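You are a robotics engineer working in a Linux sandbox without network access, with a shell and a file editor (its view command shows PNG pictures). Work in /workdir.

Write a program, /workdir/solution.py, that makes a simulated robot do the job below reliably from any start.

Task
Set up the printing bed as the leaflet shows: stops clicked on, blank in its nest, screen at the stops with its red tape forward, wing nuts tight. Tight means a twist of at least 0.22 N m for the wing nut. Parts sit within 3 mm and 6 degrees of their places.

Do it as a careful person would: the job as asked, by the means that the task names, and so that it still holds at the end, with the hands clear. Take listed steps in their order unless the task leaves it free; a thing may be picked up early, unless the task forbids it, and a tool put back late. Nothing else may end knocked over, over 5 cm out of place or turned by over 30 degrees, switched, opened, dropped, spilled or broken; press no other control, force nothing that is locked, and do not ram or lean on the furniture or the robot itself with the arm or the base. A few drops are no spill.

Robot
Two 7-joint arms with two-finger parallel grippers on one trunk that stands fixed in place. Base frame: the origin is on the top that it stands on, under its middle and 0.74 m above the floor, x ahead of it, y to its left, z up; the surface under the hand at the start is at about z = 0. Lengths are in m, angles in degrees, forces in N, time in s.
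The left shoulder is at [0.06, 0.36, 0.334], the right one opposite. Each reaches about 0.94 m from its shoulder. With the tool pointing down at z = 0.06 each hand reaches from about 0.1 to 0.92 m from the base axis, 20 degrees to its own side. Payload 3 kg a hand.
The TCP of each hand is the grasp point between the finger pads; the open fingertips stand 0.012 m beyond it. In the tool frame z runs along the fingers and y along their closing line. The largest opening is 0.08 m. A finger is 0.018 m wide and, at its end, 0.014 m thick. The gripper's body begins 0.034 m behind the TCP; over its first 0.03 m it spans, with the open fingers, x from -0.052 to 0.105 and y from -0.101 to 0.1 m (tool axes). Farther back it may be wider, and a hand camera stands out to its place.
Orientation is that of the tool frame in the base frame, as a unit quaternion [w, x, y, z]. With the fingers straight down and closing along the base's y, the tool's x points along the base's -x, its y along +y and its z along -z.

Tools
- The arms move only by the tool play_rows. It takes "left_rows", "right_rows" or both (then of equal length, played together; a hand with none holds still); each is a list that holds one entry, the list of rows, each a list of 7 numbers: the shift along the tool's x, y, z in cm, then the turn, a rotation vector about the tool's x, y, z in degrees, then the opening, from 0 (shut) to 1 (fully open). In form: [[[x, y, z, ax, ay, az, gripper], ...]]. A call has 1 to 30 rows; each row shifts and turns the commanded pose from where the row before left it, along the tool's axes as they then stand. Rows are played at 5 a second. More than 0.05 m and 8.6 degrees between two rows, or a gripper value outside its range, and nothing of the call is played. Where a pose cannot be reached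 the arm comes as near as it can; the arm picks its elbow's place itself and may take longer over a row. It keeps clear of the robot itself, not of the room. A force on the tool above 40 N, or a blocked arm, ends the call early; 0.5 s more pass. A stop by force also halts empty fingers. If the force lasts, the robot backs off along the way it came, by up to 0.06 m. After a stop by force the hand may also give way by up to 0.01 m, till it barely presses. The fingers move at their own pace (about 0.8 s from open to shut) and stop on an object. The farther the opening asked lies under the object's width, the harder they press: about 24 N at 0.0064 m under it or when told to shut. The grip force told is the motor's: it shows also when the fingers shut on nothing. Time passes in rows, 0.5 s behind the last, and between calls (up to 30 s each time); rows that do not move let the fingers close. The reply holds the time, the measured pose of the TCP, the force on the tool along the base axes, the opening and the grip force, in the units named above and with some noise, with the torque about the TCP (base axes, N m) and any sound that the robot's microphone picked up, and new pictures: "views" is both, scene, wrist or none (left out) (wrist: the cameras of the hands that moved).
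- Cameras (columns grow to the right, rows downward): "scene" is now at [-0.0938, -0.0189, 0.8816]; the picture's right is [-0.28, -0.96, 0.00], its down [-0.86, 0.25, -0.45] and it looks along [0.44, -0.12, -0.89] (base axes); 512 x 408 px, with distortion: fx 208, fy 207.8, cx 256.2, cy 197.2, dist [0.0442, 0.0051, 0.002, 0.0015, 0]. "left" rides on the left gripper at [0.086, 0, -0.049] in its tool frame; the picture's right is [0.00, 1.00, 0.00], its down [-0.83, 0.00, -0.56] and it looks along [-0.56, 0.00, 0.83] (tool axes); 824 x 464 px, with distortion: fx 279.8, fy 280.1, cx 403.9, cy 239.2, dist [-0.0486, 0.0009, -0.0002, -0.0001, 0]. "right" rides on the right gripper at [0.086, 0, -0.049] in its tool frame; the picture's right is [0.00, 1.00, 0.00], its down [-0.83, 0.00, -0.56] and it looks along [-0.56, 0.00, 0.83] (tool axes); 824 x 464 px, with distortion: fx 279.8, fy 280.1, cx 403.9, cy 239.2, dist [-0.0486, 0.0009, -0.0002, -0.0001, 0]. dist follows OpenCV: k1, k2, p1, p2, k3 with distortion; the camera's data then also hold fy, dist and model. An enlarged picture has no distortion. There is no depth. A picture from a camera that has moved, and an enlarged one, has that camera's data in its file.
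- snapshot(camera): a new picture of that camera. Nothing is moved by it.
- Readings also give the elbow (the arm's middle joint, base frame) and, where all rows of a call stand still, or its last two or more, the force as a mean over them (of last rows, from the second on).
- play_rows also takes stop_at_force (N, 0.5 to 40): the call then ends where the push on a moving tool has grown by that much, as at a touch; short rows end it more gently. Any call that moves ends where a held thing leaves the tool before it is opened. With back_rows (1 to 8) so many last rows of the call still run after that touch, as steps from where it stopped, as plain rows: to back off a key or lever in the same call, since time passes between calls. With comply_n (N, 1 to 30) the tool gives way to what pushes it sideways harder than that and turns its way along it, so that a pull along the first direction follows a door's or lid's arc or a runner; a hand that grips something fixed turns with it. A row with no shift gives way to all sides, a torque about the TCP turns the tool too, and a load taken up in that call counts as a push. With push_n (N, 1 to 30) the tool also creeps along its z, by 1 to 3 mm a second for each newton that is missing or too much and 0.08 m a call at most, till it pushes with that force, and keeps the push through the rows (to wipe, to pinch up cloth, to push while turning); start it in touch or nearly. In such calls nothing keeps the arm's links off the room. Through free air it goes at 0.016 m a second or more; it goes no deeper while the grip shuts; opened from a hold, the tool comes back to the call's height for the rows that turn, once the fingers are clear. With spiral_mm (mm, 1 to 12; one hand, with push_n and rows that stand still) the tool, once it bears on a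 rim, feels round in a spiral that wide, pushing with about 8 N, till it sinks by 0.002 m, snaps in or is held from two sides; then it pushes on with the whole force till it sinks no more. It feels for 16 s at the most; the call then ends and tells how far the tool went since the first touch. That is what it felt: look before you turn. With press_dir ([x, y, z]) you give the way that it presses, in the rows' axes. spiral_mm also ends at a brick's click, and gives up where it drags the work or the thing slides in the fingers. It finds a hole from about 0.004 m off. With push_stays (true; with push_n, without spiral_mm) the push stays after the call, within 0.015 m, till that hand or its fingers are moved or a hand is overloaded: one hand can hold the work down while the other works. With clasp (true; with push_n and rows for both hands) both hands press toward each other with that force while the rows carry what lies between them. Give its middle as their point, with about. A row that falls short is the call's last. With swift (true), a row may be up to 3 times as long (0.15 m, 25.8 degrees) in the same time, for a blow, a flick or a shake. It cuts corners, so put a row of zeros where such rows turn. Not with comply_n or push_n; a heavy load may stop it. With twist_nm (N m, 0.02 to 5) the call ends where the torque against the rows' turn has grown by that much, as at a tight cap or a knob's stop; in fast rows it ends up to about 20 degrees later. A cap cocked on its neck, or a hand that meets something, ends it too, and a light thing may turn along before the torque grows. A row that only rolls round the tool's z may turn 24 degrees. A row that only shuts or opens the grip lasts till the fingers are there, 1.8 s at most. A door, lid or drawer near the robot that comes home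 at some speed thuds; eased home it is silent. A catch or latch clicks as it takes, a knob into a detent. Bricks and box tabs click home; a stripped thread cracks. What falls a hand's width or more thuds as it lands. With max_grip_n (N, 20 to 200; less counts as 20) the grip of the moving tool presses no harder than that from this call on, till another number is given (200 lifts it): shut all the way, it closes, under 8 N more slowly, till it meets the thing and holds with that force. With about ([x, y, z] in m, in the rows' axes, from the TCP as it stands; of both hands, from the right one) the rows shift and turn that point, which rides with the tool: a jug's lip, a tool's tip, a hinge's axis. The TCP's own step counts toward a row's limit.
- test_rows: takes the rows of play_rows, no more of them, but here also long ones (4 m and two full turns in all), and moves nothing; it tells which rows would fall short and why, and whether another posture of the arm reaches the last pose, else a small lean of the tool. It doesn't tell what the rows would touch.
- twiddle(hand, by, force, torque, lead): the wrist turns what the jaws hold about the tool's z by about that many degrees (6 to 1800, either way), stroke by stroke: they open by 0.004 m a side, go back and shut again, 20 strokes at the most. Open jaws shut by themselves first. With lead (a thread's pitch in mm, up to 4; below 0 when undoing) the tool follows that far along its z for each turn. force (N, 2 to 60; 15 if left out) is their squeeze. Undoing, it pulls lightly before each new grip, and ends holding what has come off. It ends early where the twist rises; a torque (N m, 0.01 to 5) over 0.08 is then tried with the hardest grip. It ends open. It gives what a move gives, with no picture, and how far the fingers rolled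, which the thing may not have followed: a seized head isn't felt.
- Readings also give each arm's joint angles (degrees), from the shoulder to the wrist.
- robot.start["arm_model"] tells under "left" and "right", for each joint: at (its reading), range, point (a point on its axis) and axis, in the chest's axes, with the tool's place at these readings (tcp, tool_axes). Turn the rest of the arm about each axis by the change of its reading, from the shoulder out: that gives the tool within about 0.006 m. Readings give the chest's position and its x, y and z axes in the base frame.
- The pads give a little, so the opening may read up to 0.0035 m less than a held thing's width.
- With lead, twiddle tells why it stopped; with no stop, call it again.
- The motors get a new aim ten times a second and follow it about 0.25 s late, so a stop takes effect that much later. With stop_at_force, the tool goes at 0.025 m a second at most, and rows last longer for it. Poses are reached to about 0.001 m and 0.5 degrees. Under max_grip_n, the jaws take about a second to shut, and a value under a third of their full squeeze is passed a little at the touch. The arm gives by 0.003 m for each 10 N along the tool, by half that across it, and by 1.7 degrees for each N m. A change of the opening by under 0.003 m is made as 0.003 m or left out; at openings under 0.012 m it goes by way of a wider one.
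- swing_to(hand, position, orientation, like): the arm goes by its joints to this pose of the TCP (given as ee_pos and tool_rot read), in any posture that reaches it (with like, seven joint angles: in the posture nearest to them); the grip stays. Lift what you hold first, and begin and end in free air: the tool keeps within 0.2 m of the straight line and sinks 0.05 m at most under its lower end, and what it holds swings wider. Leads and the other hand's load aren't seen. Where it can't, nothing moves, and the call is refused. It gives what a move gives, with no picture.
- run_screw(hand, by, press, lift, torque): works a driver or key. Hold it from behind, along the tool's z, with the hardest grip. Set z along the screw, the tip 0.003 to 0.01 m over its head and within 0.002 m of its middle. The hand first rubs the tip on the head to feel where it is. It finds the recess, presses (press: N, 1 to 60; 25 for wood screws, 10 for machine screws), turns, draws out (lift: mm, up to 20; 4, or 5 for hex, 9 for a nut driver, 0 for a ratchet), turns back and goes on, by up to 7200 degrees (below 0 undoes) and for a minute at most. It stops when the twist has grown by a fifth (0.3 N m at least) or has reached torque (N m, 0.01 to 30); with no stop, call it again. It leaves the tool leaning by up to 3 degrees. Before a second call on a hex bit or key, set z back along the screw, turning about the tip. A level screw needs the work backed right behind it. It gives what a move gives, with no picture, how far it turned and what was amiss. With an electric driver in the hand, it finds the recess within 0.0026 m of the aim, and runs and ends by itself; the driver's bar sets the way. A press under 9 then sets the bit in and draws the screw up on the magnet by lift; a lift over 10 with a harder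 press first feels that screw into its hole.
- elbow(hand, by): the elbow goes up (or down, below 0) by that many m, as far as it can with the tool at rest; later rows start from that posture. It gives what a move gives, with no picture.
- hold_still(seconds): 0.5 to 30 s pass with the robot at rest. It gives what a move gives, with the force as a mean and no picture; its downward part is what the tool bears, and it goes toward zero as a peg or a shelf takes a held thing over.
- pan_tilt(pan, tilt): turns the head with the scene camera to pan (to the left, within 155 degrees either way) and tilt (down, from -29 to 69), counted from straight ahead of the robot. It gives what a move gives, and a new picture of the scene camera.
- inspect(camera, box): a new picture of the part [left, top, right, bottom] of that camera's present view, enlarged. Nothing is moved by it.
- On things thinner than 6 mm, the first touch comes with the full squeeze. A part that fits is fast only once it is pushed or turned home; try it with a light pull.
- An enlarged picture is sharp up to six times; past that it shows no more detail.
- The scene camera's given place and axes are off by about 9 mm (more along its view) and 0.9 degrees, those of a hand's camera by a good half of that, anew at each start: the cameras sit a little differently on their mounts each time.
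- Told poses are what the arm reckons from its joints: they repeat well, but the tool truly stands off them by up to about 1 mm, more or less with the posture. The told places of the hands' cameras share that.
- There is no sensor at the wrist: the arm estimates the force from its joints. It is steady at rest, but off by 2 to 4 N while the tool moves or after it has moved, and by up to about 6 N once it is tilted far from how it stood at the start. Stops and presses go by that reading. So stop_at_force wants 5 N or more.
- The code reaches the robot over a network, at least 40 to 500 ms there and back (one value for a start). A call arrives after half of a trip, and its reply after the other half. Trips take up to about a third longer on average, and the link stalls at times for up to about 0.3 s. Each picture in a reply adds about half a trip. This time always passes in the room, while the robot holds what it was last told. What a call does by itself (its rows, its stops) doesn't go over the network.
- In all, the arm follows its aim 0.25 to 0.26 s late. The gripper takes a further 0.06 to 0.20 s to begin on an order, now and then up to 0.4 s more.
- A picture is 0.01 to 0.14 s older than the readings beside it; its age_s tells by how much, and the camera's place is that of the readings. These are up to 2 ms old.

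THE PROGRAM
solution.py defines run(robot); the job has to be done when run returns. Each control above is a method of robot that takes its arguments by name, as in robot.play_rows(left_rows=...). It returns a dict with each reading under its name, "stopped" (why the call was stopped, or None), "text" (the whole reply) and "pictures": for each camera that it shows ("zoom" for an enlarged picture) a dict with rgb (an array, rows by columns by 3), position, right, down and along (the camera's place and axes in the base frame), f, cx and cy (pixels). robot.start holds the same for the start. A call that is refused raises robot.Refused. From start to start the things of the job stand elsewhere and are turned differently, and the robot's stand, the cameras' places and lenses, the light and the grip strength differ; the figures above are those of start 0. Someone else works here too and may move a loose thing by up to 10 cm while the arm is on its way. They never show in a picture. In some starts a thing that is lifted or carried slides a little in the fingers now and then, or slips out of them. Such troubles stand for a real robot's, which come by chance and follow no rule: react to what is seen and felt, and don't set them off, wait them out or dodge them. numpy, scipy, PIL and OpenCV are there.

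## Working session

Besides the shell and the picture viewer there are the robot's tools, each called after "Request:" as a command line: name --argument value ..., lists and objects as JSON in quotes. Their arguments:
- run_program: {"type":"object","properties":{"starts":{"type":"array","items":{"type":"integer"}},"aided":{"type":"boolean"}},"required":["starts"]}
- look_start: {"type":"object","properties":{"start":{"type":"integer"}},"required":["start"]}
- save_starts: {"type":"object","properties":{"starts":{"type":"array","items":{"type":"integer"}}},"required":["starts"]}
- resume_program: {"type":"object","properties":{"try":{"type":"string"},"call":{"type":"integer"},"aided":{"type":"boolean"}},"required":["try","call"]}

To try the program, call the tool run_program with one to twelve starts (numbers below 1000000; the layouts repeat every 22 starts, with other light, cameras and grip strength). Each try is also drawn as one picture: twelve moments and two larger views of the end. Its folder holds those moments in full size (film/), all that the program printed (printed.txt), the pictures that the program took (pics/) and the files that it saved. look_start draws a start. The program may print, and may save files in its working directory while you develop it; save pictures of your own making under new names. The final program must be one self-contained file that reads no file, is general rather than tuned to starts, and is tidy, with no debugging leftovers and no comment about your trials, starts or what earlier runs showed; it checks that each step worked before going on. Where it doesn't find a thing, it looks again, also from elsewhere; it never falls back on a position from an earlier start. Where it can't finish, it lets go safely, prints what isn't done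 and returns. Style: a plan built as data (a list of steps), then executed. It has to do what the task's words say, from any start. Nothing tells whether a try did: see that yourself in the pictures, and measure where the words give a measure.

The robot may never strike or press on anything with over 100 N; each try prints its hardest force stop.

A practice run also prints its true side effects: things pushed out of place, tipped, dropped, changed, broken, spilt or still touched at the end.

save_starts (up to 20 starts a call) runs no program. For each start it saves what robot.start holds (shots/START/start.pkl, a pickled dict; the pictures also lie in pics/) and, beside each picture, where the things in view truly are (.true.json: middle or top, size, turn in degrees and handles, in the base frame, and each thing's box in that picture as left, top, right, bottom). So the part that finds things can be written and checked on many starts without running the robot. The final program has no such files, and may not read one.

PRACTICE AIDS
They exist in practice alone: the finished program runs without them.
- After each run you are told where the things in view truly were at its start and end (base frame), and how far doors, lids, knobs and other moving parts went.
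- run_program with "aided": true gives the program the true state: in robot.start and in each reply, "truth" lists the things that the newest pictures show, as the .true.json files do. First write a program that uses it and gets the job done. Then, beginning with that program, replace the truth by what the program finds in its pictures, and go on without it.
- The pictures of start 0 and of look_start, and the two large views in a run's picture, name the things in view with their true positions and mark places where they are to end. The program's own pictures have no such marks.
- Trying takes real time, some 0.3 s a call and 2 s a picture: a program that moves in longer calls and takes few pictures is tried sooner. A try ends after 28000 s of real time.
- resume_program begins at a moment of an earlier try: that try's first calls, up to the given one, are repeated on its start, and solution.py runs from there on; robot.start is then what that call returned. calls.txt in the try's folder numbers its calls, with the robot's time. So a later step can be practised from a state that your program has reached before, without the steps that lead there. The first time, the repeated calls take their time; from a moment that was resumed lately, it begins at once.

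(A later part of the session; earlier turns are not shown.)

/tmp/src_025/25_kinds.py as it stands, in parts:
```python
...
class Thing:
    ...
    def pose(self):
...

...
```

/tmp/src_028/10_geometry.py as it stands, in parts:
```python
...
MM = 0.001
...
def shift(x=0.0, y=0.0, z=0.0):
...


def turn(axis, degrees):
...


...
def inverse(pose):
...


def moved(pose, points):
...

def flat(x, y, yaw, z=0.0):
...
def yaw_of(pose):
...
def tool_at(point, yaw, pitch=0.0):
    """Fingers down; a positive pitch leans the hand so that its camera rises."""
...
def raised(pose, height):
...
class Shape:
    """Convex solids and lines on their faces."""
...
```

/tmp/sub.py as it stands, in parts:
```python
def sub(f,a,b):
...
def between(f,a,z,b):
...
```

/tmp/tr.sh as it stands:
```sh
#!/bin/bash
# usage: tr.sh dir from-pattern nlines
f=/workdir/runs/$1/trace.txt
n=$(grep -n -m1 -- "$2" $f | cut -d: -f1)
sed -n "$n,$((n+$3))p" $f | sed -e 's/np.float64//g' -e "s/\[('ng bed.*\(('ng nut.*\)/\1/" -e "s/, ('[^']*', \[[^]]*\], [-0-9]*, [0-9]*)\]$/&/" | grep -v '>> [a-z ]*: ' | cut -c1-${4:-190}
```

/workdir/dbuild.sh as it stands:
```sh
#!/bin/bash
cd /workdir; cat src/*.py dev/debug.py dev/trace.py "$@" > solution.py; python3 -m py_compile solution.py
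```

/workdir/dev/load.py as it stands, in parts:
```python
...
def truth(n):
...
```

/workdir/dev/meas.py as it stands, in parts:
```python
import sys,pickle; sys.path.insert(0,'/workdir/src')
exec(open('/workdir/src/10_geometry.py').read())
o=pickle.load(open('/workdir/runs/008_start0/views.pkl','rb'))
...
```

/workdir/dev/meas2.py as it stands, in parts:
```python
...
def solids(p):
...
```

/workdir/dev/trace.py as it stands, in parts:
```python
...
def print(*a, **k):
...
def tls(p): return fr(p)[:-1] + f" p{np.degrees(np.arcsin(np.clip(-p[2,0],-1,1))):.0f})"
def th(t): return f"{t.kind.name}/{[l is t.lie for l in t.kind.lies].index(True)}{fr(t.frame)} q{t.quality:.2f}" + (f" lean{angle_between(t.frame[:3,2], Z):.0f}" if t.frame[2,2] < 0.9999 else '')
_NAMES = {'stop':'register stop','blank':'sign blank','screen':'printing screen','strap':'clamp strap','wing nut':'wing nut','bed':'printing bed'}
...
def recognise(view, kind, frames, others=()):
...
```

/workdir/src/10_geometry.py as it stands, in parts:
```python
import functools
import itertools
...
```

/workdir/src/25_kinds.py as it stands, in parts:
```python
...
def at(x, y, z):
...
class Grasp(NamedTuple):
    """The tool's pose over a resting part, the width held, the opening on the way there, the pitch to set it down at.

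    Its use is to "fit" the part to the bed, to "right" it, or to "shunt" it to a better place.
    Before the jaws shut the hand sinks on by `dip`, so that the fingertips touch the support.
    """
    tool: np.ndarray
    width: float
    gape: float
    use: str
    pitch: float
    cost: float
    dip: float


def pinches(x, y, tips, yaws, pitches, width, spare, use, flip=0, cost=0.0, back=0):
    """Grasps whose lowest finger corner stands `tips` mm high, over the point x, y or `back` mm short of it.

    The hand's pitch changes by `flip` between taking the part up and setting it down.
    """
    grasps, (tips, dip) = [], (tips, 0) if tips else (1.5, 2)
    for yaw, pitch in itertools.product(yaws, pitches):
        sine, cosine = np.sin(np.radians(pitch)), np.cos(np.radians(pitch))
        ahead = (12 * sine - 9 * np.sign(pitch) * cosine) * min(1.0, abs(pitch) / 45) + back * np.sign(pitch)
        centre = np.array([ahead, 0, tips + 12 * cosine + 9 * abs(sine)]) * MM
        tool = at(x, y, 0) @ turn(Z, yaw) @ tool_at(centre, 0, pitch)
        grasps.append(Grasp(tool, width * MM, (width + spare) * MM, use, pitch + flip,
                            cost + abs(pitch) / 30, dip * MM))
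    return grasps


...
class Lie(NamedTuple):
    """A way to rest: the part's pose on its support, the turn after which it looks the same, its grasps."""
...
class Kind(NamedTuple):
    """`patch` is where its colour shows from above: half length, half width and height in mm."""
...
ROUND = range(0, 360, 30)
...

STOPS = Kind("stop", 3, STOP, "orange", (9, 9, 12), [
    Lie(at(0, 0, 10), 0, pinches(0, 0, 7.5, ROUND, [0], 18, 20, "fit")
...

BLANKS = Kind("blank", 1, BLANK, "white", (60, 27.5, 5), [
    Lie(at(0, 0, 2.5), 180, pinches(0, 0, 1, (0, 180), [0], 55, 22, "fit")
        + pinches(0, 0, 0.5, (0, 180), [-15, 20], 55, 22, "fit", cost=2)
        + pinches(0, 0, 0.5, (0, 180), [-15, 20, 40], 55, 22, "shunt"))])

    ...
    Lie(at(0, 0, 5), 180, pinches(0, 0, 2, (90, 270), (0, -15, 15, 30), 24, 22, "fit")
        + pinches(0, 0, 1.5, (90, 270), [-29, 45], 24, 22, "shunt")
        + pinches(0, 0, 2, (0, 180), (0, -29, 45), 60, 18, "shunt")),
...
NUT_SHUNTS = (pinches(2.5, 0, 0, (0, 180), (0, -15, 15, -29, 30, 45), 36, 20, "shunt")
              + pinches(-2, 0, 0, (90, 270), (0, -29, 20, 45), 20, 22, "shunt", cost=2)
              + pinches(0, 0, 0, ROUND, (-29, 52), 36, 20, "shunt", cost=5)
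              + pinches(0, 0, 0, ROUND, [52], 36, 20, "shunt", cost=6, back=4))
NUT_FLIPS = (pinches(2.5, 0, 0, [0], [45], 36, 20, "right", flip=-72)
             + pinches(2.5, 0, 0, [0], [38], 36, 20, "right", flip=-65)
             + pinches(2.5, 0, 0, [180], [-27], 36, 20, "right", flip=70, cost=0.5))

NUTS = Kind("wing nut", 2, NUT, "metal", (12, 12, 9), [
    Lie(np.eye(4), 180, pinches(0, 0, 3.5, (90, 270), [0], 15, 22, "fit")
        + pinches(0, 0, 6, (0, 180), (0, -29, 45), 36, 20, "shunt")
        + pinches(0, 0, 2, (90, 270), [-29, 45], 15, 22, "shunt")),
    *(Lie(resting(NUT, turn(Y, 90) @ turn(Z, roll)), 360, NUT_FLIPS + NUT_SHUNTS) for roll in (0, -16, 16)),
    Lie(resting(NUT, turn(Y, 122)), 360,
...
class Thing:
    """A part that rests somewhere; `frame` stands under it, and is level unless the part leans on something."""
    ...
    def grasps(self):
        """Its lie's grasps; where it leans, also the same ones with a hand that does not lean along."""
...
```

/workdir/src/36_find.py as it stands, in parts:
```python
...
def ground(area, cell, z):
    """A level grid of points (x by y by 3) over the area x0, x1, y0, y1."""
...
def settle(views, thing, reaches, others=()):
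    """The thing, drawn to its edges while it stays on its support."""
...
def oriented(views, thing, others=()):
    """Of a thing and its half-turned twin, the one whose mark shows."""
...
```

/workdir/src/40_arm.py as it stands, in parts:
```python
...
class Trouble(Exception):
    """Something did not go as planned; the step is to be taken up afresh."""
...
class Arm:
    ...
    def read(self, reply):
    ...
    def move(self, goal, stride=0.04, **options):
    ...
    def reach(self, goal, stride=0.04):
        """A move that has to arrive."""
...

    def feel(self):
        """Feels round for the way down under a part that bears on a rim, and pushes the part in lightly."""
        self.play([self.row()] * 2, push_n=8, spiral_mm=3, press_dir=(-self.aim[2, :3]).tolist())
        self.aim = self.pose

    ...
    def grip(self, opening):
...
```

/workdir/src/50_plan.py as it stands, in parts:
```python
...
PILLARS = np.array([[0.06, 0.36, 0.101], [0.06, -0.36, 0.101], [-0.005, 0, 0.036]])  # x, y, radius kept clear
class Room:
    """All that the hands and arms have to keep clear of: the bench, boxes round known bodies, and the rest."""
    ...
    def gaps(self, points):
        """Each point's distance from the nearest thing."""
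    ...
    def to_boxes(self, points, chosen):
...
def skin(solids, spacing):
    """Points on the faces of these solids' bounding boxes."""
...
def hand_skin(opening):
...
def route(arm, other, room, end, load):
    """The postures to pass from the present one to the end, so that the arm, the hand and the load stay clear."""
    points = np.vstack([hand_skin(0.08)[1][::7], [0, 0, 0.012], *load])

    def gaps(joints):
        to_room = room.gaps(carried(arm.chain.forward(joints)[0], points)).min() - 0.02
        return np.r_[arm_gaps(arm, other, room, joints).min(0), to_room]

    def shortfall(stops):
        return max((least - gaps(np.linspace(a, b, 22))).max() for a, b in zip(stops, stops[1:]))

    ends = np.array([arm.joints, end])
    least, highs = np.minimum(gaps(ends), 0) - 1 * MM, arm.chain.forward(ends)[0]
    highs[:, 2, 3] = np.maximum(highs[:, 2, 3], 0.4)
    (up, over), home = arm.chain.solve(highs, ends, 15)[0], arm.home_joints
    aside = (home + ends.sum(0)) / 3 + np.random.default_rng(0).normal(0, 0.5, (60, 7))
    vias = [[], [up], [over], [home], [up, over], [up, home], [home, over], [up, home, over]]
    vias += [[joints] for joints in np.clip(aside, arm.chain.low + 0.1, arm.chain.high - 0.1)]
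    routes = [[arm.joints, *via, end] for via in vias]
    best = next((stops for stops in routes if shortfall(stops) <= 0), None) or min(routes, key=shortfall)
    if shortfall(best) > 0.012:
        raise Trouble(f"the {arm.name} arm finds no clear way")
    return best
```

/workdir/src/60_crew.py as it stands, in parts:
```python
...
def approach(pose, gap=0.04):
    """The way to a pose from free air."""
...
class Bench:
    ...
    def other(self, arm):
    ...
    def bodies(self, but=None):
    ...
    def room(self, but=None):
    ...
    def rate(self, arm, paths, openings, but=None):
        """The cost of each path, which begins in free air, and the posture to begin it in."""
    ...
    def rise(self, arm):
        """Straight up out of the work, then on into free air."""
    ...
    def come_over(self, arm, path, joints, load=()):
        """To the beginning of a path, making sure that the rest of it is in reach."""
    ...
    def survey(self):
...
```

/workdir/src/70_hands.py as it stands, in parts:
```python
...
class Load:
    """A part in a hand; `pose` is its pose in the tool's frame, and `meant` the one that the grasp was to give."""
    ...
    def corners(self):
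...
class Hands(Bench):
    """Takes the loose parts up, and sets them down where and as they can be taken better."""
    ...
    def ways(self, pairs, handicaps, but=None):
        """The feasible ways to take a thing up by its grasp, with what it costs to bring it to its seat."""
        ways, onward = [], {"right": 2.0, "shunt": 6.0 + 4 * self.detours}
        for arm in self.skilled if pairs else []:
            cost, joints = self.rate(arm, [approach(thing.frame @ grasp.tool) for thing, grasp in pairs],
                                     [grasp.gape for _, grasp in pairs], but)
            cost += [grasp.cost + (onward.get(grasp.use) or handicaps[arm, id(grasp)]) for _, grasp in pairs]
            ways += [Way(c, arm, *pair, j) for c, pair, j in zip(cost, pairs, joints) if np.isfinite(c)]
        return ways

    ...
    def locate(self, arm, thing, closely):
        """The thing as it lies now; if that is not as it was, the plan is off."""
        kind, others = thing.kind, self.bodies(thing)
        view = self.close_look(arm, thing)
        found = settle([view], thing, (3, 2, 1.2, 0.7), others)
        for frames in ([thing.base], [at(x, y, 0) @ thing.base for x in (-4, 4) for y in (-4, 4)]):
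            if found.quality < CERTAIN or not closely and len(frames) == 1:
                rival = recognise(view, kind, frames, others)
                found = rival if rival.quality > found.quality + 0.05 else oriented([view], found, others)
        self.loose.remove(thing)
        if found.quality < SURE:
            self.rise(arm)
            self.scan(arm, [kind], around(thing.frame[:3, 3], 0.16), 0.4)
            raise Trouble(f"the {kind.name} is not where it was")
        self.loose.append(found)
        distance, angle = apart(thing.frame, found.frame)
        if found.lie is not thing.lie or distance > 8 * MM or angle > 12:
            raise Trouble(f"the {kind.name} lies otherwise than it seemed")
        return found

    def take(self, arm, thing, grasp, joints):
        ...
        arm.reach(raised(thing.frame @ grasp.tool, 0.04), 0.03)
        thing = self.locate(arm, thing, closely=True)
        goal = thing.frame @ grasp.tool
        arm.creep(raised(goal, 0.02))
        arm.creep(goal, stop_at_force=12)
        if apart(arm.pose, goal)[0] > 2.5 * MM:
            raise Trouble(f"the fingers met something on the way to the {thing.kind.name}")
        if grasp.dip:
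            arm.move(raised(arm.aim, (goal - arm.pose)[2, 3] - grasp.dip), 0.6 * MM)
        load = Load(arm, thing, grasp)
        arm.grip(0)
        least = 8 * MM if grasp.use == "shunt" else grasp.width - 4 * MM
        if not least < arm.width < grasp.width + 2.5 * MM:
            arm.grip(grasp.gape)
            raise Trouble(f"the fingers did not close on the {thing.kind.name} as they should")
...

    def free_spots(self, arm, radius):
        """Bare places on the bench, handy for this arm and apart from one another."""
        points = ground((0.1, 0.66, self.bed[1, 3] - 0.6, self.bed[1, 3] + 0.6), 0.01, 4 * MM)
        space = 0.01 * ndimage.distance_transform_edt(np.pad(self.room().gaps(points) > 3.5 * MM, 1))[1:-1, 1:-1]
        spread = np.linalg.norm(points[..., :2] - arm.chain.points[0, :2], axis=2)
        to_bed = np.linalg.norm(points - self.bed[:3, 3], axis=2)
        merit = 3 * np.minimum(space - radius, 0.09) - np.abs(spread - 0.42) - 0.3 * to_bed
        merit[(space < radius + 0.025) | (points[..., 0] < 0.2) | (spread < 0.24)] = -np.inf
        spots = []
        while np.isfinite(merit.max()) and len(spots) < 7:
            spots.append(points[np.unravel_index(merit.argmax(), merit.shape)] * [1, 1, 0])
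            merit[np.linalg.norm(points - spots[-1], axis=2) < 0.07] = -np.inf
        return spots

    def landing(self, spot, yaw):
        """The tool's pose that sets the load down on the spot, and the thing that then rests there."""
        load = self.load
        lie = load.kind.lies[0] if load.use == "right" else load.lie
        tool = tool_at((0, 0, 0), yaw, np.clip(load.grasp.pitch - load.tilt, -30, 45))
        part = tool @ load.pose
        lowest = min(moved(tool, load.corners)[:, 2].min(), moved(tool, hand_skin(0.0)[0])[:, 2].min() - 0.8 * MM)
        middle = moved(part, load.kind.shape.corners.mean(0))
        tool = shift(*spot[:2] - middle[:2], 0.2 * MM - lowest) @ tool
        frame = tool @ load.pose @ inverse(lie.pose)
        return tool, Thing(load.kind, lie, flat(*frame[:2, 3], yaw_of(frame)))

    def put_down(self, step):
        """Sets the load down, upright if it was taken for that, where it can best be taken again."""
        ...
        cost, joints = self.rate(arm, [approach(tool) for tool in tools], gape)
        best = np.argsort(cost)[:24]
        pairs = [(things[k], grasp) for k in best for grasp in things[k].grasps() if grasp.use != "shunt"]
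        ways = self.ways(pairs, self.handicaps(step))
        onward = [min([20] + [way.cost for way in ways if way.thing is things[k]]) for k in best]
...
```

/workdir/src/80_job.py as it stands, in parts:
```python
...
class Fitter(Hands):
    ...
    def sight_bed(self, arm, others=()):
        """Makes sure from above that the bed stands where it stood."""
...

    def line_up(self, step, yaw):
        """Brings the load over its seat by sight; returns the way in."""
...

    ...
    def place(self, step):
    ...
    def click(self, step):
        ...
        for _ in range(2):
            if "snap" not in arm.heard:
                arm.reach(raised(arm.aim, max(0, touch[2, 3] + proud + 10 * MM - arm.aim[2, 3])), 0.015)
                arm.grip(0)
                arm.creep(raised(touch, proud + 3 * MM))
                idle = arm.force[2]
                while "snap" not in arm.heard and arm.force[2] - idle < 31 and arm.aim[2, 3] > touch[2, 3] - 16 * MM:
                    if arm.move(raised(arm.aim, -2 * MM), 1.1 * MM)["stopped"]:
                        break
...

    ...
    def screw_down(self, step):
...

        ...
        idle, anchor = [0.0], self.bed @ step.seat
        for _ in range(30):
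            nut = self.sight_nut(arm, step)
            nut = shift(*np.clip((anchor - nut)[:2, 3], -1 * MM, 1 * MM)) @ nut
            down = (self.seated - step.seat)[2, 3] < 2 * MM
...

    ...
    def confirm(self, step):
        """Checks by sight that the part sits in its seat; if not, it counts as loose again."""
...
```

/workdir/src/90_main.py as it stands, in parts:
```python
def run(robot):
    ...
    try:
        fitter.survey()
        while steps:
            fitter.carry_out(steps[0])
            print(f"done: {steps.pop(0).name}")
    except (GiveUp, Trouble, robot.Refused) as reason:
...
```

```bash
cd /workdir; grep -h -B4 -A3 "stopped play_rows.*40 N" runs/030_*/trace.txt | cut -c1-170 | grep -v ">>" | head -60; echo; grep -h -E "shut [23][0-9]\.[0-9] " runs/030_*/trace.txt | cut -c1-100 | grep -E "shut 3" | head -60
```

```text
[ 689.1 #618]   recognise wing nut/1(269.4,-295.4,0.0 y-132.4) q0.48
[ 689.1 #618]   recognise wing nut/1(269.2,-295.2,0.0 y-133.5) q0.52
[ 689.1 #618]   located wing nut/1(269.2,-295.2,0.0 y-133.6) q0.52 [('ng nut', [371, -21, 68], 112, 0), ('ng nut', [269, -294, 8], -42, 90)]
[ 701.1 #620]   located wing nut/1(269.5,-294.8,0.0 y-133.0) q0.58 [('ng nut', [371, -21, 68], 112, 0), ('ng nut', [269, -294, 8], -42, 90)]
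[ 706.1 #624]   stopped play_rows stopped in row 1 (left hand): the force on the tool passed its limit at 40 N (the readings are from after the stop); the commanded
[ 706.1 #624]   shut 35.3 (268.1,-296.4,12.5 y-132.9 p-0) F [-0.5  0.   1. ]
[ 707.9 #626]   held q0.48 w34.4 [0.7  0.13 0.93] [-0.99 -0.19  0.72] tilt -0.2
[ 707.9 #626] PUT DOWN
--
[ 218.0 #140]   held q0.95 w17.1 [ 0.02  0.01 -0.03] [-0.09  0.05 -0.01] tilt 0.2
[ 218.0 #140]   bed q0.71 b0.93 (292.6,-146.4,-0.3 y-174.0) [ 0.14 -0.02 -0.27] [ 0.11 -0.06 -0.  ]
[ 228.4 #149]   lower True [ 0.56 -0.49  0.26] [-0.22 -0.11 -0.17] F [0.6 0.4 0.9] [ 52  26   4 134  -7  20   8]
[ 233.7 #153]   shut 0.0 (343.8,-65.7,64.6 y-53.6 p0) F [ 0.6  0.7 -1.4]
[ 240.6 #159]   stopped play_rows stopped in row 2 (left hand): the force on the tool passed its limit at 40 N (the readings are from after the stop); the commanded
[ 243.7 #162]   shut 0.0 (344.2,-65.4,64.3 y-53.7 p0) F [-0.7  0.1 -0.8]
[ 257.9 #176]   bed q0.67 b0.92 (293.0,-147.5,-1.0 y-174.4) [-0.26  1.07 -1.01] [ 0.33 -0.28 -0.45]
[ 257.9 #176]   confirm q0.90 [-1.27  0.53  1.4 ] [ 0.22 -0.35 -0.  ] [('r stop', [396, -136, 31], 134, 0), ('r stop', [345, -66, 31], 119, 180), ('r stop', [434, 223, 10
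--
[ 690.3 #595]   recognise wing nut/1(125.7,-126.5,0.0 y-119.2) q0.51
[ 690.3 #595]   recognise wing nut/1(125.3,-126.3,0.0 y-121.4) q0.51
[ 690.3 #595]   located wing nut/1(125.3,-126.3,0.0 y-121.3) q0.52 [('ng nut', [126, -126, 8], -30, 90), ('ng nut', [391, -79, 68], -180, 0)]
[ 700.2 #597]   located wing nut/1(125.3,-125.4,0.0 y-121.1) q0.61 [('ng nut', [126, -126, 8], -30, 90), ('ng nut', [391, -79, 68], -180, 0)]
[ 705.4 #601]   stopped play_rows stopped in row 1 (left hand): the force on the tool passed its limit at 40 N (the readings are from after the stop); the commanded
[ 705.4 #601]   shut 46.9 (123.8,-127.1,12.9 y-121.0 p-0) F [ 0.  -0.4  2.4]
[ 706.6 #602] TROUBLE the fingers did not close on the wing nut as they should [('ng bed', [323, -21, 37], -173, 0), (' blank', [321, -9, 24], -172, 0), ('screen', [321, 
--
[1303.2 #888]   located wing nut/2(383.1,2.1,0.0 y167.2) q0.49 [('ng nut', [383, 1, 7], 78, 90), ('ng nut', [280, -109, 68], -170, 0)]
[1312.0 #890]   recognise wing nut/2(383.2,2.3,-0.0 y167.0) q0.49
[1312.0 #890]   recognise wing nut/2(382.4,-1.4,-0.0 y165.8) q0.31
[1312.0 #890]   located wing nut/2(383.2,2.3,0.0 y167.0) q0.49 [('ng nut', [383, 1, 7], 78, 90), ('ng nut', [280, -109, 68], -170, 0)]
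[1327.8 #894]   stopped play_rows stopped in row 1 (left hand): the force on the tool passed its limit at 40 N (the readings are from after the stop); the commanded
[1327.8 #894]   shut 30.4 (385.5,1.6,13.0 y-103.2 p0) F [-1.  -0.7  0.9]
[1329.1 #895] TROUBLE the fingers did not close on the wing nut as they should [('ng bed', [339, -176, 37], -1, 0), (' blank', [338, -188, 24], 179, 0), ('screen', [338, 
--
[ 739.2 #558]   recognise wing nut/1(257.4,-236.9,0.0 y-163.6) q0.50
[ 739.2 #558]   recognise wing nut/1(257.4,-236.9,0.0 y-163.6) q0.50
[ 739.2 #558]   located wing nut/1(257.4,-236.9,0.0 y-163.6) q0.51 [('ng nut', [256, -237, 8], -74, 90), ('ng nut', [343, 30, 68], -172, 0)]
[ 749.5 #560]   located wing nut/1(257.8,-236.4,0.0 y-164.0) q0.62 [('ng nut', [256, -237, 8], -74, 90), ('ng nut', [343, 30, 68], -172, 0)]
[ 755.6 #564]   stopped play_rows stopped in row 1 (left hand): the force on the tool passed its limit at 40 N (the readings are from after the stop); the commanded
[ 755.6 #564]   shut 43.5 (255.4,-237.6,12.2 y-164.0 p-0) F [ 0.1 -0.7  1.3]
[ 757.0 #565] TROUBLE the fingers did not close on the wing nut as they should [('ng bed', [393, -44, 37], -9, 0), (' blank', [390, -57, 24], 171, 0), ('screen', [390, -5
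--
[ 795.0 #598]   recognise wing nut/1(411.6,-297.6,0.0 y-178.2) q0.50
[ 795.0 #598]   recognise wing nut/1(411.6,-297.6,0.0 y-178.2) q0.50
[ 795.0 #598]   located wing nut/1(411.6,-297.7,0.0 y-177.9) q0.53 [('ng nut', [379, -171, 68], -147, 0), ('ng nut', [410, -297, 8], -88, 90)]
[ 810.1 #600]   located wing nut/1(411.6,-297.9,0.0 y-178.0) q0.55 [('ng nut', [379, -171, 68], -147, 0), ('ng nut', [410, -297, 8], -88, 90)]
[ 815.8 #604]   stopped play_rows stopped in row 1 (left hand): the force on the tool passed its limit at 40 N (the readings are from after the stop); the commanded
[ 815.8 #604]   shut 28.1 (412.7,-297.8,12.2 y91.6 p-0) F [-1.4 -0.8 -0.1]
[ 816.9 #605] TROUBLE the fingers did not close on the wing nut as they should [('ng bed', [308, -118, 37], -169, 0), (' blank', [306, -106, 24], 11, 0), ('screen', [304,
--
[ 837.3 #614]   located wing nut/3(411.6,-295.7,0.0 y-172.5) q0.48 [('ng nut', [379, -171, 68], -147, 0), ('ng nut', [410, -294, 7], -83, 90)]
[ 847.6 #616]   recognise wing nut/3(411.0,-295.8,0.0 y-171.9) q0.48
[ 847.6 #616]   recognise wing nut/3(410.8,-293.7,0.0 y-173.3) q0.29
[ 847.6 #616]   located wing nut/3(411.0,-295.8,0.0 y-171.9) q0.49 [('ng nut', [379, -171, 68], -147, 0), ('ng nut', [410, -294, 7], -83, 90)]
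[ 863.4 #620]   stopped play_rows stopped in row 1 (left hand): the force on the tool passed its limit at 40 N (the readings are from after the stop); the commanded
[ 863.4 #620]   shut 29.4 (413.6,-297.1,14.7 y98.3 p-20) F [-1.1  0.5  1.7]
[ 864.7 #621] TROUBLE the fingers did not close on the wing nut as they should [('ng bed', [308, -118, 37], -169, 0), (' blank', [306, -106, 24], 11, 0), ('screen', [304,

[ 386.3 #359]   shut 35.3 (223.8,-292.3,15.0 y4.7 p-38) F [-1.4 -0.3  1.1]
[ 738.7 #605]   shut 34.2 (486.2,404.4,14.9 y-28.3 p-38) F [-1.3  1.3  5. ]
[ 450.6 #393]   shut 35.3 (289.1,-370.1,15.0 y-76.9 p27) F [-1.5  1.   2.8]
[ 706.1 #624]   shut 35.3 (268.1,-296.4,12.5 y-132.9 p-0) F [-0.5  0.   1. ]
[ 749.8 #654]   shut 34.4 (511.6,191.0,15.1 y60.2 p-38) F [1.1 1.4 4.4]
[ 608.4 #444]   shut 34.2 (455.2,69.9,15.2 y-87.0 p-38) F [2.1 1.3 2.7]
[ 966.4 #703]   shut 34.2 (460.7,-500.3,15.5 y-59.2 p-38) F [ 0.7 -1.9  4.1]
[1023.8 #729]   shut 35.3 (420.8,-579.7,17.8 y138.2 p-0) F [ 1.9 -2.3  1.4]
[1073.4 #755]   shut 35.3 (379.2,-635.0,18.1 y120.2 p-0) F [ 0.6 -1.8  0.1]
[1120.5 #781]   shut 35.3 (379.7,-636.8,17.4 y119.6 p0) F [ 0.9 -1.4  1.3]
[1167.7 #807]   shut 35.3 (379.0,-635.5,17.8 y120.0 p0) F [-0.8 -2.2 -0.4]
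[1217.3 #831]   shut 35.3 (377.4,-635.3,18.4 y-59.8 p-0) F [-0.4 -0.5 -1. ]
[1263.9 #856]   shut 35.3 (380.1,-638.2,18.5 y-60.4 p0) F [-0.1 -1.2 -0.2]
[1310.3 #881]   shut 35.3 (382.1,-637.7,18.2 y-59.9 p-0) F [ 0.4 -2.4 -0.3]
[1357.3 #907]   shut 35.3 (380.8,-637.9,18.1 y-59.9 p0) F [-1.6 -1.2  0.6]
[1398.5 #923]   shut 35.3 (389.5,-633.6,18.8 y-58.9 p-0) F [ 0.3 -1.5  0.4]
[1452.4 #949]   shut 35.3 (381.3,-638.2,17.6 y-59.5 p0) F [ 1.  -1.5 -0.2]
[1531.2 #979]   shut 35.3 (379.3,-640.8,17.7 y-85.2 p0) F [ 1.2 -2.  -0.7]
[1585.8 #1005]   shut 35.3 (379.9,-637.2,17.7 y-90.5 p0) F [ 0.4 -1.7  1.2]
[ 399.0 #352]   shut 35.0 (286.2,-263.4,12.5 y-173.7 p-0) F [0.2 1.  3.9]
[ 459.8 #383]   shut 34.0 (553.4,333.4,15.4 y59.0 p-38) F [-1.9 -0.4  6.7]
[ 769.5 #617]   shut 34.0 (121.0,-128.0,12.3 y58.6 p0) F [-0.2 -0.8  6.6]
[ 805.4 #645]   shut 34.0 (552.8,324.7,15.2 y59.8 p-38) F [-0.4  0.1  6. ]
[ 466.0 #358]   shut 35.3 (352.5,-284.6,15.4 y150.3 p27) F [-1.8 -0.9  4.7]
[ 739.3 #565]   shut 35.3 (238.4,-382.6,14.4 y-139.1 p15) F [-3.2 -1.   3. ]
[ 784.3 #596]   shut 34.4 (532.6,232.7,15.4 y-88.5 p-38) F [ 0.8 -1.6  3.7]
[ 604.7 #480]   shut 34.9 (359.2,-337.8,14.6 y-130.1 p-15) F [-0.6 -0.3  3.1]
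[ 646.7 #498]   shut 34.0 (465.8,127.1,15.4 y127.9 p-38) F [4.1 0.6 2.4]
[ 736.0 #530]   shut 34.2 (371.6,75.2,15.2 y107.5 p-38) F [0.3 0.  5. ]
[ 801.2 #564]   shut 34.9 (294.2,20.9,13.9 y-109.5 p-10) F [-0.4  0.   3.8]
[ 879.3 #595]   shut 33.8 (415.2,26.7,14.3 y30.2 p-15) F [1.4 1.9 2.8]
[ 919.6 #622]   shut 34.2 (470.5,-469.1,15.2 y-120.5 p-38) F [1.7 1.  4.2]
[ 989.8 #654]   shut 34.0 (298.5,24.5,15.3 y-117.8 p-38) F [-0.2  0.6  3.3]
[1031.6 #682]   shut 34.9 (267.3,-523.8,15.1 y64.2 p-45) F [2.8 0.7 3.6]
[1327.8 #894]   shut 30.4 (385.5,1.6,13.0 y-103.2 p0) F [-1.  -0.7  0.9]
[1389.7 #934]   shut 34.0 (470.0,-462.5,15.1 y34.8 p-37) F [3.2 1.8 1. ]
[1596.0 #1035]   shut 34.0 (375.1,80.5,15.1 y-92.7 p-38) F [0.  1.8 2.9]
[ 488.0 #374]   shut 35.1 (329.8,-245.8,15.4 y-23.3 p-38) F [ 1.5 -0.1  0.4]
[ 793.6 #580]   shut 33.9 (255.0,-240.6,14.1 y-164.2 p15) F [ 0.2 -1.7  2.3]
[ 851.1 #608]   shut 34.2 (474.6,299.1,15.1 y178.9 p-38) F [ 0.9 -0.7  2. ]
[ 391.9 #294]   shut 35.3 (320.2,215.0,14.9 y41.2 p-45) F [-0.4  1.1  2.5]
[ 741.5 #552]   shut 34.3 (418.2,128.4,15.2 y0.8 p-38) F [-0.8  3.9  4.1]
[ 801.3 #574]   shut 34.3 (419.3,675.7,14.9 y84.3 p-38) F [-0.5 -0.4  3.8]
[ 474.4 #364]   shut 35.2 (154.2,-231.4,15.1 y-123.7 p27) F [-3.   2.2  3.6]
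[ 849.9 #615]   shut 34.4 (394.0,-625.7,15.8 y-30.1 p-38) F [-3.1  1.1  4. ]
[ 411.0 #353]   shut 35.2 (221.2,-263.3,12.6 y-140.4 p0) F [1.1 0.4 3.2]
[ 456.2 #384]   shut 34.2 (473.3,97.4,14.7 y30.8 p-38) F [-2.9  1.7  1.1]
[ 813.9 #658]   shut 34.2 (371.0,79.3,15.1 y119.3 p-38) F [-1.2  0.2  1.4]
[ 483.4 #377]   shut 35.3 (285.7,-307.0,12.6 y107.1 p0) F [-1.  -1.  -0.4]
[ 534.2 #404]   shut 35.3 (474.6,105.5,15.1 y30.8 p-38) F [-0.3 -1.4  2.9]
[ 935.9 #659]   shut 34.4 (481.8,129.0,15.3 y-83.2 p-38) F [-2.9  0.3  1.8]
```

```bash
cd /workdir; grep -h "  click" runs/0[12]*/trace.txt runs/030*/trace.txt | sed 's/.*click//' | cut -c1-80 | sort | uniq -c | sort -rn | head; /tmp/tr.sh 030_start15 "228.4" 14 250; grep -h -B3 -A1 "  click" runs/030_start{7,13}/trace.txt | cut -c1-150
```

```text
     85  heard: snap
      1  
[ 228.4 #149]   lower True [ 0.56 -0.49  0.26] [-0.22 -0.11 -0.17] F [0.6 0.4 0.9] [ 52  26   4 134  -7  20   8]
[ 233.7 #153]   shut 0.0 (343.8,-65.7,64.6 y-53.6 p0) F [ 0.6  0.7 -1.4]
[ 240.6 #159]   stopped play_rows stopped in row 2 (left hand): the force on the tool passed its limit at 40 N (the readings are from after the stop); the commanded
[ 243.7 #162]   shut 0.0 (344.2,-65.4,64.3 y-53.7 p0) F [-0.7  0.1 -0.8]
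[ 257.9 #176]   bed q0.67 b0.92 (293.0,-147.5,-1.0 y-174.4) [-0.26  1.07 -1.01] [ 0.33 -0.28 -0.45]
[ 257.9 #176]   confirm q0.90 [-1.27  0.53  1.4 ] [ 0.22 -0.35 -0.  ] [('r stop', [396, -136, 31], 134, 0), ('r stop', [345, -66, 31], 119, 180), ('r stop', [434, 223, 10], -165, 0)]
[ 257.9 #176]   click 
[ 257.9 #176]  ways stop/0(434.6,223.8,0.0 y-0.0) q0.90 72 {'rfit': (2.5), 'rshunt': (9.0), 'lfit': (1.6), 'lshunt': (9.1)}
[ 257.9 #176] TAKE left stop/0(434.6,223.8,0.0 y-0.0) q0.90 fit tool (434.6,223.8,19.5 y-30.0 p0)
[ 264.9 #178]  swing left True (434.6,223.8,159.5 y-30.0 p0) [  0  -7  21 156   5  30 -13] off plan 1.0
[ 266.8 #181]   recognise stop/0(434.0,223.0,0.0 y-0.0) q0.87
[ 266.8 #181]   located stop/0(434.0,223.0,0.0 y-0.0) q0.88 [('r stop', [396, -136, 31], 134, 0), ('r stop', [345, -66, 31], 119, 180), ('r stop', [434, 223, 10], -165, 0)]
[ 269.0 #183]   located stop/0(434.0,223.1,0.0 y-0.0) q0.85 [('r stop', [396, -136, 31], 134, 0), ('r stop', [345, -66, 31], 119, 180), ('r stop', [434, 223, 10], -165, 0)]
[ 273.8 #186]   shut 17.5 (434.0,222.3,19.3 y-29.9 p-0) F [0.1 0.9 0.7]
[ 116.3 #83]   lower True [0.07 0.02 0.81] [0.04 0.2  0.27] F [0.1 1.2 2.3] [ 37  19   3 148  -7  13 -88]
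[ 120.9 #87]   shut 0.0 (388.7,-75.9,63.9 y134.8 p-1) F [-0.8  1.   0.7]
[ 126.9 #93]    heard: snap
[ 128.0 #94]   click heard: snap
[ 128.0 #94] >> done: side stop
--
[ 162.0 #124]   lower True [-0.31  0.59 -0.46] [ 0.14  0.2  -0.19] F [ 3.  -4.1  1.9] [ 56  32   5 122  -7  27 -38]
[ 167.0 #128]   shut 0.0 (328.1,-135.9,64.9 y-104.4 p-1) F [ 0.8 -0.9  0.4]
[ 174.2 #135]    heard: snap
[ 175.2 #136]   click heard: snap
[ 175.2 #136] >> done: first front stop
--
[ 205.5 #165]   lower True [ 0.34 -0.88  0.36] [-0.18  0.01 -0.12] F [ 0.2 -1.   2.2] [50 56 14 76  4 65 43]
[ 209.8 #169]   shut 0.0 (357.3,-253.4,67.1 y-14.7 p-22) F [ 0.7 -0.1 -0.3]
[ 216.8 #176]    heard: snap
[ 217.9 #177]   click heard: snap
[ 217.9 #177] >> done: second front stop
--
[ 114.7 #83]   lower True [-0.26 -0.04 -0.94] [0.1  0.18 0.21] F [ 0.2 -0.5 -0.5] [ 48  28  -2 129   1  23   5]
[ 119.0 #87]   shut 0.0 (432.0,23.6,66.7 y40.2 p-0) F [-1.6 -0.7 -0.7]
[ 126.7 #95]    heard: snap
[ 127.7 #96]   click heard: snap
[ 127.7 #96] >> done: side stop
--
[ 156.3 #125]   lower True [-0.09  0.4  -0.27] [ 0.06  0.04 -0.14] F [0.2 2.9 2.2] [ 57  30  -2 126   2  24  73]
[ 161.0 #129]   shut 0.0 (375.6,87.4,64.9 y-19.5 p-0) F [ 0.5 -0.7 -0.5]
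[ 167.9 #136]    heard: snap
[ 168.9 #137]   click heard: snap
[ 168.9 #137] >> done: first front stop
--
[ 205.5 #180]   lower True [-0.34  0.1  -0.27] [ 0.01 -0.35 -0.07] F [-1.  -1.7  0.7] [ 65  22   0 141   0  16  -6]
[ 210.0 #184]   shut 0.0 (257.5,68.4,65.3 y70.9 p0) F [-1.2 -0.9 -0.9]
[ 216.7 #191]    heard: snap
[ 217.7 #192]   click heard: snap
[ 217.7 #192] >> done: second front stop
```

```bash
cd /workdir; python3 - <<'E'
exec(open('/workdir/dev/load.py').read())
for n in range(22):
    T=truth(n); b=[t for t in T if t['name']=='printing bed']
    if not b: print(n,'nobed'); continue
    bed=flat(*b[0]['centre'][:2],b[0]['yaw'])@at(0,-11.65,0)
    pts=moved(bed,np.array([(*p,0) for p in STUDS+PINS])*MM)
    d=np.linalg.norm(pts[:,None,:2]-PILLARS[:,:2],axis=2)
    lf=[t for t in T if 'leaflet' in t['name'] and 'printing' in t['name']]
    g=None
    if lf:
        L=flat(*lf[0]['centre'][:2],lf[0]['yaw']); g=round(1000*Room([(Shape([box(-210,210,-96,96,0,30)]),L)]).to_boxes(moved(bed,skin(BED.solids[:1],5*MM)),slice(1,2)).min())
    print(n,'studs',(d[:2,:2].min()*1000).round(),'pins',(d[2:,:2].min()*1000).round(),'mast',(d[:,2].min()*1000).round(),'leaflet gap',g)
for t in truth(5): print(t['name'],t['centre'],t['yaw'])
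E
```

```text
0 studs 399.0 pins 269.0 mast 283.0 leaflet gap 93
1 studs 399.0 pins 269.0 mast 283.0 leaflet gap 80
2 studs 390.0 pins 294.0 mast 263.0 leaflet gap 94
3 studs 399.0 pins 269.0 mast 283.0 leaflet gap 126
4 studs 301.0 pins 337.0 mast 308.0 leaflet gap 107
5 studs 208.0 pins 324.0 mast 512.0 leaflet gap 98
6 studs 414.0 pins 323.0 mast 347.0 leaflet gap 28
7 studs 471.0 pins 318.0 mast 362.0 leaflet gap 19
8 studs 261.0 pins 360.0 mast 242.0 leaflet gap 119
9 studs 313.0 pins 421.0 mast 361.0 leaflet gap 23
10 studs 370.0 pins 406.0 mast 317.0 leaflet gap 49
11 studs 386.0 pins 279.0 mast 232.0 leaflet gap 106
12 studs 394.0 pins 285.0 mast 287.0 leaflet gap 71
13 studs 357.0 pins 353.0 mast 271.0 leaflet gap 78
14 studs 381.0 pins 271.0 mast 225.0 leaflet gap 119
15 studs 222.0 pins 326.0 mast 242.0 leaflet gap 140
16 studs 341.0 pins 360.0 mast 265.0 leaflet gap 49
17 studs 379.0 pins 296.0 mast 274.0 leaflet gap 75
18 studs 449.0 pins 326.0 mast 320.0 leaflet gap 74
19 studs 333.0 pins 240.0 mast 306.0 leaflet gap 85
20 studs 309.0 pins 433.0 mast 358.0 leaflet gap 27
21 studs 430.0 pins 356.0 mast 293.0 leaflet gap 26
printing bed [0.325, 0.493, 0.037] 166.0
sign blank [0.303, 0.774, 0.015] -101.0
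printing screen [0.444, 0.101, 0.01] -106.0
clamp strap [0.42, 0.775, 0.005] 80.0
clamp strap [0.52, 0.742, 0.005] 53.0
register stop [0.439, 0.663, 0.01] -50.0
register stop [0.418, 0.706, 0.01] -108.0
register stop [0.339, 0.868, 0.01] 111.0
wing nut [0.28, 0.323, 0.008] 92.0
wing nut [0.316, 0.212, 0.008] 132.0
reflective tape roll [0.62, 0.05, 0.013] 180.0
reflective tape roll [0.7, 0.12, 0.013] 180.0
reflective tape roll [0.61, -0.07, 0.013] 180.0
printing leaflet [0.679, 0.47, 0.133] -90.0
reflective tape roll [0.72, 0.0, 0.013] 180.0
reflective tape roll [0.71, -0.12, 0.013] 180.0
```

View /workdir/shots/5/pics/000_scene.png

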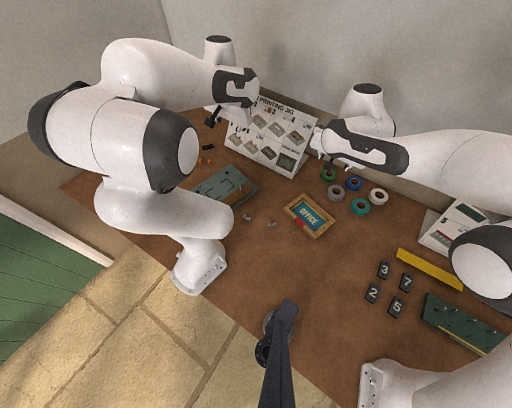

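```bash
cd /workdir; cat > /tmp/e.py <<'E'
import sys; sys.path.insert(0,'/tmp')
from sub import *
K='src/25_kinds.py'
sub(K,'''    Its use is to "fit" the part to the bed, to "right" it, or to "shunt" it to a better place.
''','''    Its use is to "fit" the part to the bed, to "right" it, to "tip" it onto its side or to "shunt" it elsewhere.
''')
sub(K,'''    The hand's pitch changes by `flip` between taking the part up and setting it down.
    """
    grasps, (tips, dip) = [], (tips, 0) if tips else (1.5, 2)''','''    With `tips` at 0 they feel for the support. The hand's pitch changes by `flip` before the part is set down.
    """
    grasps, (tips, dip) = [], (tips, 0) if tips else (1.5, 2.5)''')
between(K,'STOPS = Kind(','BLANKS = Kind(','''STANDING_STOP_SHUNTS = (pinches(0, 0, 3, ROUND, (0, -29, 45), 18, 20, "shunt")
                        + pinches(0, 0, 2, ROUND, [52], 18, 20, "shunt", cost=3, back=4))
LYING_STOP_SHUNTS = (pinches(0, 0, 2, (0, 90, 180, 270), (0, -29, 45), 19, 20, "shunt")
                     + pinches(0, 0, 2, ROUND, (-29, 52), 26, 20, "shunt", cost=5, back=2))

STOPS = Kind("stop", 3, STOP, "orange", (9, 9, 12), [
    Lie(at(0, 0, 10), 0, pinches(0, 0, 7.5, ROUND, [0], 18, 20, "fit")
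        + pinches(0, 0, 6, ROUND, (-20, 22), 18, 20, "fit", cost=0.5) + STANDING_STOP_SHUNTS),
    Lie(at(0, 0, 9) @ turn(Y, 90), 180,
        pinches(0, 0, 1.5, (0, 180), [45], 18, 20, "right", flip=-73)
        + pinches(0, 0, 1.5, (0, 180), [-28], 18, 20, "right", flip=73) + LYING_STOP_SHUNTS)])

# A stop looks the same from both ends, but clicks only one way up. These lies are known, never seen.
STOP_ON_HEAD = Lie(at(0, 0, 10) @ turn(Y, 180), 0,
                   pinches(0, 0, 2, ROUND, [45], 18, 20, "tip", flip=-73)
                   + pinches(0, 0, 2, ROUND, [-28], 18, 20, "tip", flip=73) + STANDING_STOP_SHUNTS)
STOP_ON_SIDE = Lie(at(0, 0, 9) @ turn(Y, 90), 360,
                   pinches(0, 0, 1.5, [0], [45], 18, 20, "right", flip=-73)
                   + pinches(0, 0, 1.5, [180], [-28], 18, 20, "right", flip=73) + LYING_STOP_SHUNTS)

''')
sub(K,'[-15, 20, 40], 55, 22, "shunt")','(0, -15, 20, 40), 55, 22, "shunt")')
sub(K,'[-15, 20], 55, 22, "fit"','(-15, 20), 55, 22, "fit"')
sub(K,'(90, 270), [-29, 45], 24, 22, "shunt")','(90, 270), (0, -29, 45), 24, 22, "shunt")')
sub(K,'''NUT_FLIPS = (pinches(2.5, 0, 0, [0], [45], 36, 20, "right", flip=-72)
             + pinches(2.5, 0, 0, [0], [38], 36, 20, "right", flip=-65)
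             + pinches(2.5, 0, 0, [180], [-27], 36, 20, "right", flip=70, cost=0.5))
''','''LYING_NUT_GRASPS = (pinches(2.5, 0, 0, [0], [45], 36, 20, "right", flip=-72)
                    + pinches(2.5, 0, 0, [0], [38], 36, 20, "right", flip=-65)
                    + pinches(2.5, 0, 0, [180], [-27], 36, 20, "right", flip=70, cost=0.5) + NUT_SHUNTS)
''')
sub(K,'NUT_FLIPS + NUT_SHUNTS)','LYING_NUT_GRASPS)')
sub(K,'''        + pinches(0, 0, 6, (0, 180), (0, -29, 45), 36, 20, "shunt")
        + pinches(0, 0, 2, (90, 270), [-29, 45], 15, 22, "shunt")),''','''        + pinches(0, 0, 2, (90, 270), (0, -29, 20, 45), 15, 22, "shunt")
        + pinches(0, 0, 4, (0, 180), (0, -29, 45), 36, 20, "shunt", cost=4)),''')

P='src/50_plan.py'
sub(P,'''    points = np.vstack([hand_skin(0.08)[1][::7], [0, 0, 0.012], *load])
''','''    tips = np.array([[0, y, 12] for y in range(-54, 55, 18)]) * MM
    points = np.vstack([hand_skin(0.08)[1][::5], tips, *load])
''')
sub(P,'''points)).min() - 0.02
''','''points)).min() / 2 - 0.022
''')
sub(P,'np.linspace(a, b, 22)','np.linspace(a, b, 30)')

H='src/70_hands.py'
sub(H,'onward = [], {"right": 2.0, ','onward = [], {"right": 2.0, "tip": 2.0, ')
between(H,'        found = settle([view], thing, (3, 2, 1.2, 0.7), others)','        self.loose.remove(thing)\n        if found.quality < SURE','''        found = max((settle([view], thing, (*rough, 3, 2, 1.2, 0.7), others) for rough in ((), (8, 5))), key=QUALITY)
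        nearby = [at(x, y, 0) @ thing.base for x in (-4, 4) for y in (-4, 4)]
        for frames, enough in (([thing.base], SURE + 0.05 if closely else 1), (nearby, SURE + 0.05)):
            if found.quality < enough:
                rival = recognise(view, kind, frames, others)
                found = rival if rival.quality > found.quality + 0.05 else oriented([view], found, others)
''')
sub(H,'if found.lie is not thing.lie or','if found.lie.grasps is not thing.lie.grasps or')
sub(H,'''            arm.move(raised(arm.aim, (goal - arm.pose)[2, 3] - grasp.dip), 0.6 * MM)
        load = Load(arm, thing, grasp)
        arm.grip(0)
''','''            arm.skim(goal[2, 3] - grasp.dip)
        load = Load(arm, thing, grasp)
        if arm.grip(0)["stopped"]:
            arm.grip(0)
''')
between(H,'    def free_spots(','    def put_down(','''    def free_spots(self, arm, radius):
        """Bare places on the bench within this arm's reach, some of them handy for it and some for the other."""
        points = ground((0.1, 0.66, self.bed[1, 3] - 0.6, self.bed[1, 3] + 0.6), 0.01, 4 * MM)
        space = 0.01 * ndimage.distance_transform_edt(np.pad(self.room().gaps(points) > 3.5 * MM, 1))[1:-1, 1:-1]
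        own, far = (np.linalg.norm(points[..., :2] - hand.chain.points[0, :2], axis=2) for hand in (arm, self.other(arm)))
        merit = 3 * np.minimum(space - radius, 0.09) - 0.3 * np.linalg.norm(points - self.bed[:3, 3], axis=2)
        merit[(space < radius + 0.025) | (points[..., 0] < 0.2) | (np.minimum(own, far) < 0.24) | (own > 0.8)] = -np.inf
        spots = []
        for spread in [own, np.maximum(own, far)] * 4:
            if np.isfinite(merit.max()):
                spots.append(points[np.unravel_index((merit - np.abs(spread - 0.42)).argmax(), merit.shape)] * [1, 1, 0])
                merit[np.linalg.norm(points - spots[-1], axis=2) < 0.07] = -np.inf
        return spots

    def landing(self, spot, yaw):
        """The tool's pose that sets the load down on the spot, and the thing that then rests there."""
        load = self.load
        lie = {"right": load.kind.lies[0], "tip": STOP_ON_SIDE}.get(load.use, load.lie)
        tool = tool_at((0, 0, 0), yaw, np.clip(load.grasp.pitch - load.tilt, -30, 45))
        lowest = min(moved(tool, load.corners)[:, 2].min(), moved(tool, hand_skin(0.0)[0])[:, 2].min() - 0.8 * MM)
        middle = moved(tool, load.corners.mean(0))
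        tool = shift(*spot[:2] - middle[:2], 0.2 * MM - lowest) @ tool
        spins = ROUND if load.use == "tip" else [0]
        frame = max((tool @ load.pose @ turn(Z, spin) @ inverse(lie.pose) for spin in spins), key=lambda f: f[2, 2])
        return tool, Thing(load.kind, lie, flat(*frame[:2, 3], yaw_of(frame)))

''')
sub(H,'''        best = np.argsort(cost)[:24]
''','''        best = (np.argsort(cost.reshape(-1, len(ROUND)))[:, :4] + np.arange(0, len(cost), len(ROUND))[:, None]).ravel()
''')
sub(H,'''for k in best for grasp in things[k].grasps() if grasp.use != "shunt"]''','''for k in best for grasp in things[k].grasps()
                 if grasp.use != "shunt" and np.isfinite(cost[k])]''')
A='src/40_arm.py'
sub(A,'''    def feel(self):''','''    def skim(self, height):
        """Sinks toward this height, and lifts off again whatever the fingertips have come to bear on."""
        bias = (self.aim - self.pose)[2, 3]
        self.move(raised(self.aim, height - self.pose[2, 3]), 0.6 * MM)
        self.move(raised(self.aim, (self.pose - self.aim)[2, 3] + bias + 0.5 * MM))

    def feel(self):''')

J='src/80_job.py'
sub(J,'''                while "snap" not in arm.heard and arm.force[2] - idle < 31 and arm.aim[2, 3] > touch[2, 3] - 16 * MM:
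                    if arm.move(raised(arm.aim, -2 * MM), 1.1 * MM)["stopped"]:''','''                while "snap" not in arm.heard and arm.force[2] - idle < 31 and arm.aim[2, 3] > touch[2, 3] - 16 * MM:
                    if arm.move(raised(arm.aim, -2 * MM if arm.force[2] < 24 else -1 * MM), 1.1 * MM)["stopped"]:''')
sub(J,'''        if "snap" not in arm.heard:
            self.confirm(step)
        self.seated = step.seat
''','''        if "snap" not in arm.heard:
            self.confirm(step)
            self.loose.append(Thing(STOPS, STOP_ON_HEAD, self.bed @ step.seat @ at(0, 0, -10)))
            self.seated = None
            raise Trouble("the stop sits on its pin but does not click, so it is to be turned over")
        self.seated = step.seat
''')
sub(J,'''    def line_up(self''','''    def make_room(self):
        """Draws the bed out a little by its rail, if a hand could not turn between a stud and a pillar."""
        studs = moved(self.bed, np.array([(*stud, 0) for stud in STUDS]) * MM)
        away = min((stud[:2] - pillar[:2] for stud in studs for pillar in PILLARS), key=np.linalg.norm)
        pull = shift(*away / np.linalg.norm(away) * 0.03)
        plate = moved(pull @ self.bed, ground((-0.139, 0.14, -0.092, 0.117), 4 * MM, 6 * MM))
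        if np.linalg.norm(away) > 0.22 or Room(self.bodies()[1:], self.land).gaps(plate).min() < 5 * MM:
            return
        paths = [approach(self.bed @ tool_at((x * MM, 88.4 * MM, 38 * MM), yaw)) for x in (-20, 0, 20) for yaw in (0, 180)]
        rated = [(*entry, arm) for arm in self.skilled for entry in zip(*self.rate(arm, paths, 0.07), paths)]
        cost, joints, path, arm = min(rated, key=operator.itemgetter(0))
        if np.isfinite(cost):
            self.come_over(arm, [*path, pull @ path[-1]], joints)
            arm.grip(0.07)
            self.sight_bed(arm)
            arm.reach(path[1], 0.03)
            arm.reach(path[2], 0.01)
            try:
                arm.grip(0)
                arm.move(pull @ arm.aim, 3 * MM)
            finally:
                self.bed = arm.pose @ inverse(path[2]) @ self.bed
                arm.grip(0.07)
            self.rise(arm)
            self.sight_bed(arm)

    def line_up(self''')
sub(J,'''        for _ in range(30):
            try:
                if self.seated''','''        for _ in range(45):
            try:
                if self.seated''')
sub('src/90_main.py','''        fitter.survey()
''','''        fitter.survey()
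        with contextlib.suppress(Trouble):
            fitter.make_room()
''')
sub('src/10_geometry.py','import functools','import contextlib\nimport functools')
sub('dev/trace.py','[l is t.lie for l in t.kind.lies].index(True)','[l is t.lie for l in [*t.kind.lies, STOP_ON_HEAD, STOP_ON_SIDE]].index(True)')
E
python3 /tmp/e.py; ./dbuild.sh; cat > /tmp/t.py <<'E'
exec(open('/workdir/dev/load.py').read())
# direction check for the known lies
class A: pass
for lie in (STOP_ON_HEAD, STOP_ON_SIDE):
  for g in [g for g in lie.grasps if g.use!='shunt'][::5 if lie is STOP_ON_HEAD else 1]:
    t=Thing(STOPS,lie,flat(0.3,0.1,40)); a=A(); a.pose=t.frame@g.tool
    h=Hands.__new__(Hands); h.load=Load(a,t,g)
    tool,th=h.landing(np.array([.4,0,0]),60)
    print(g.use,g.pitch,(tool@h.load.pose)[:3,2].round(2),th.pose[:3,2].round(2),th.pose[:3,3])
E
python3 /tmp/t.py
```

```text
tip -28 [ 0.48  0.83 -0.29] [0.5  0.87 0.  ] [ 0.399 -0.002  0.009]
tip -28 [ 0.48  0.83 -0.29] [0.5  0.87 0.  ] [ 0.399 -0.002  0.009]
tip -28 [ 0.48  0.83 -0.29] [0.5  0.87 0.  ] [ 0.399 -0.002  0.009]
tip 45 [-0.48 -0.83 -0.29] [-0.5  -0.87  0.  ] [0.401 0.002 0.009]
tip 45 [-0.48 -0.83 -0.29] [-0.5  -0.87  0.  ] [0.401 0.002 0.009]
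right -28 [0.15 0.25 0.96] [0. 0. 1.] [ 0.399 -0.003  0.01 ]
right 45 [-0.15 -0.25  0.96] [0. 0. 1.] [0.401 0.003 0.01 ]
```

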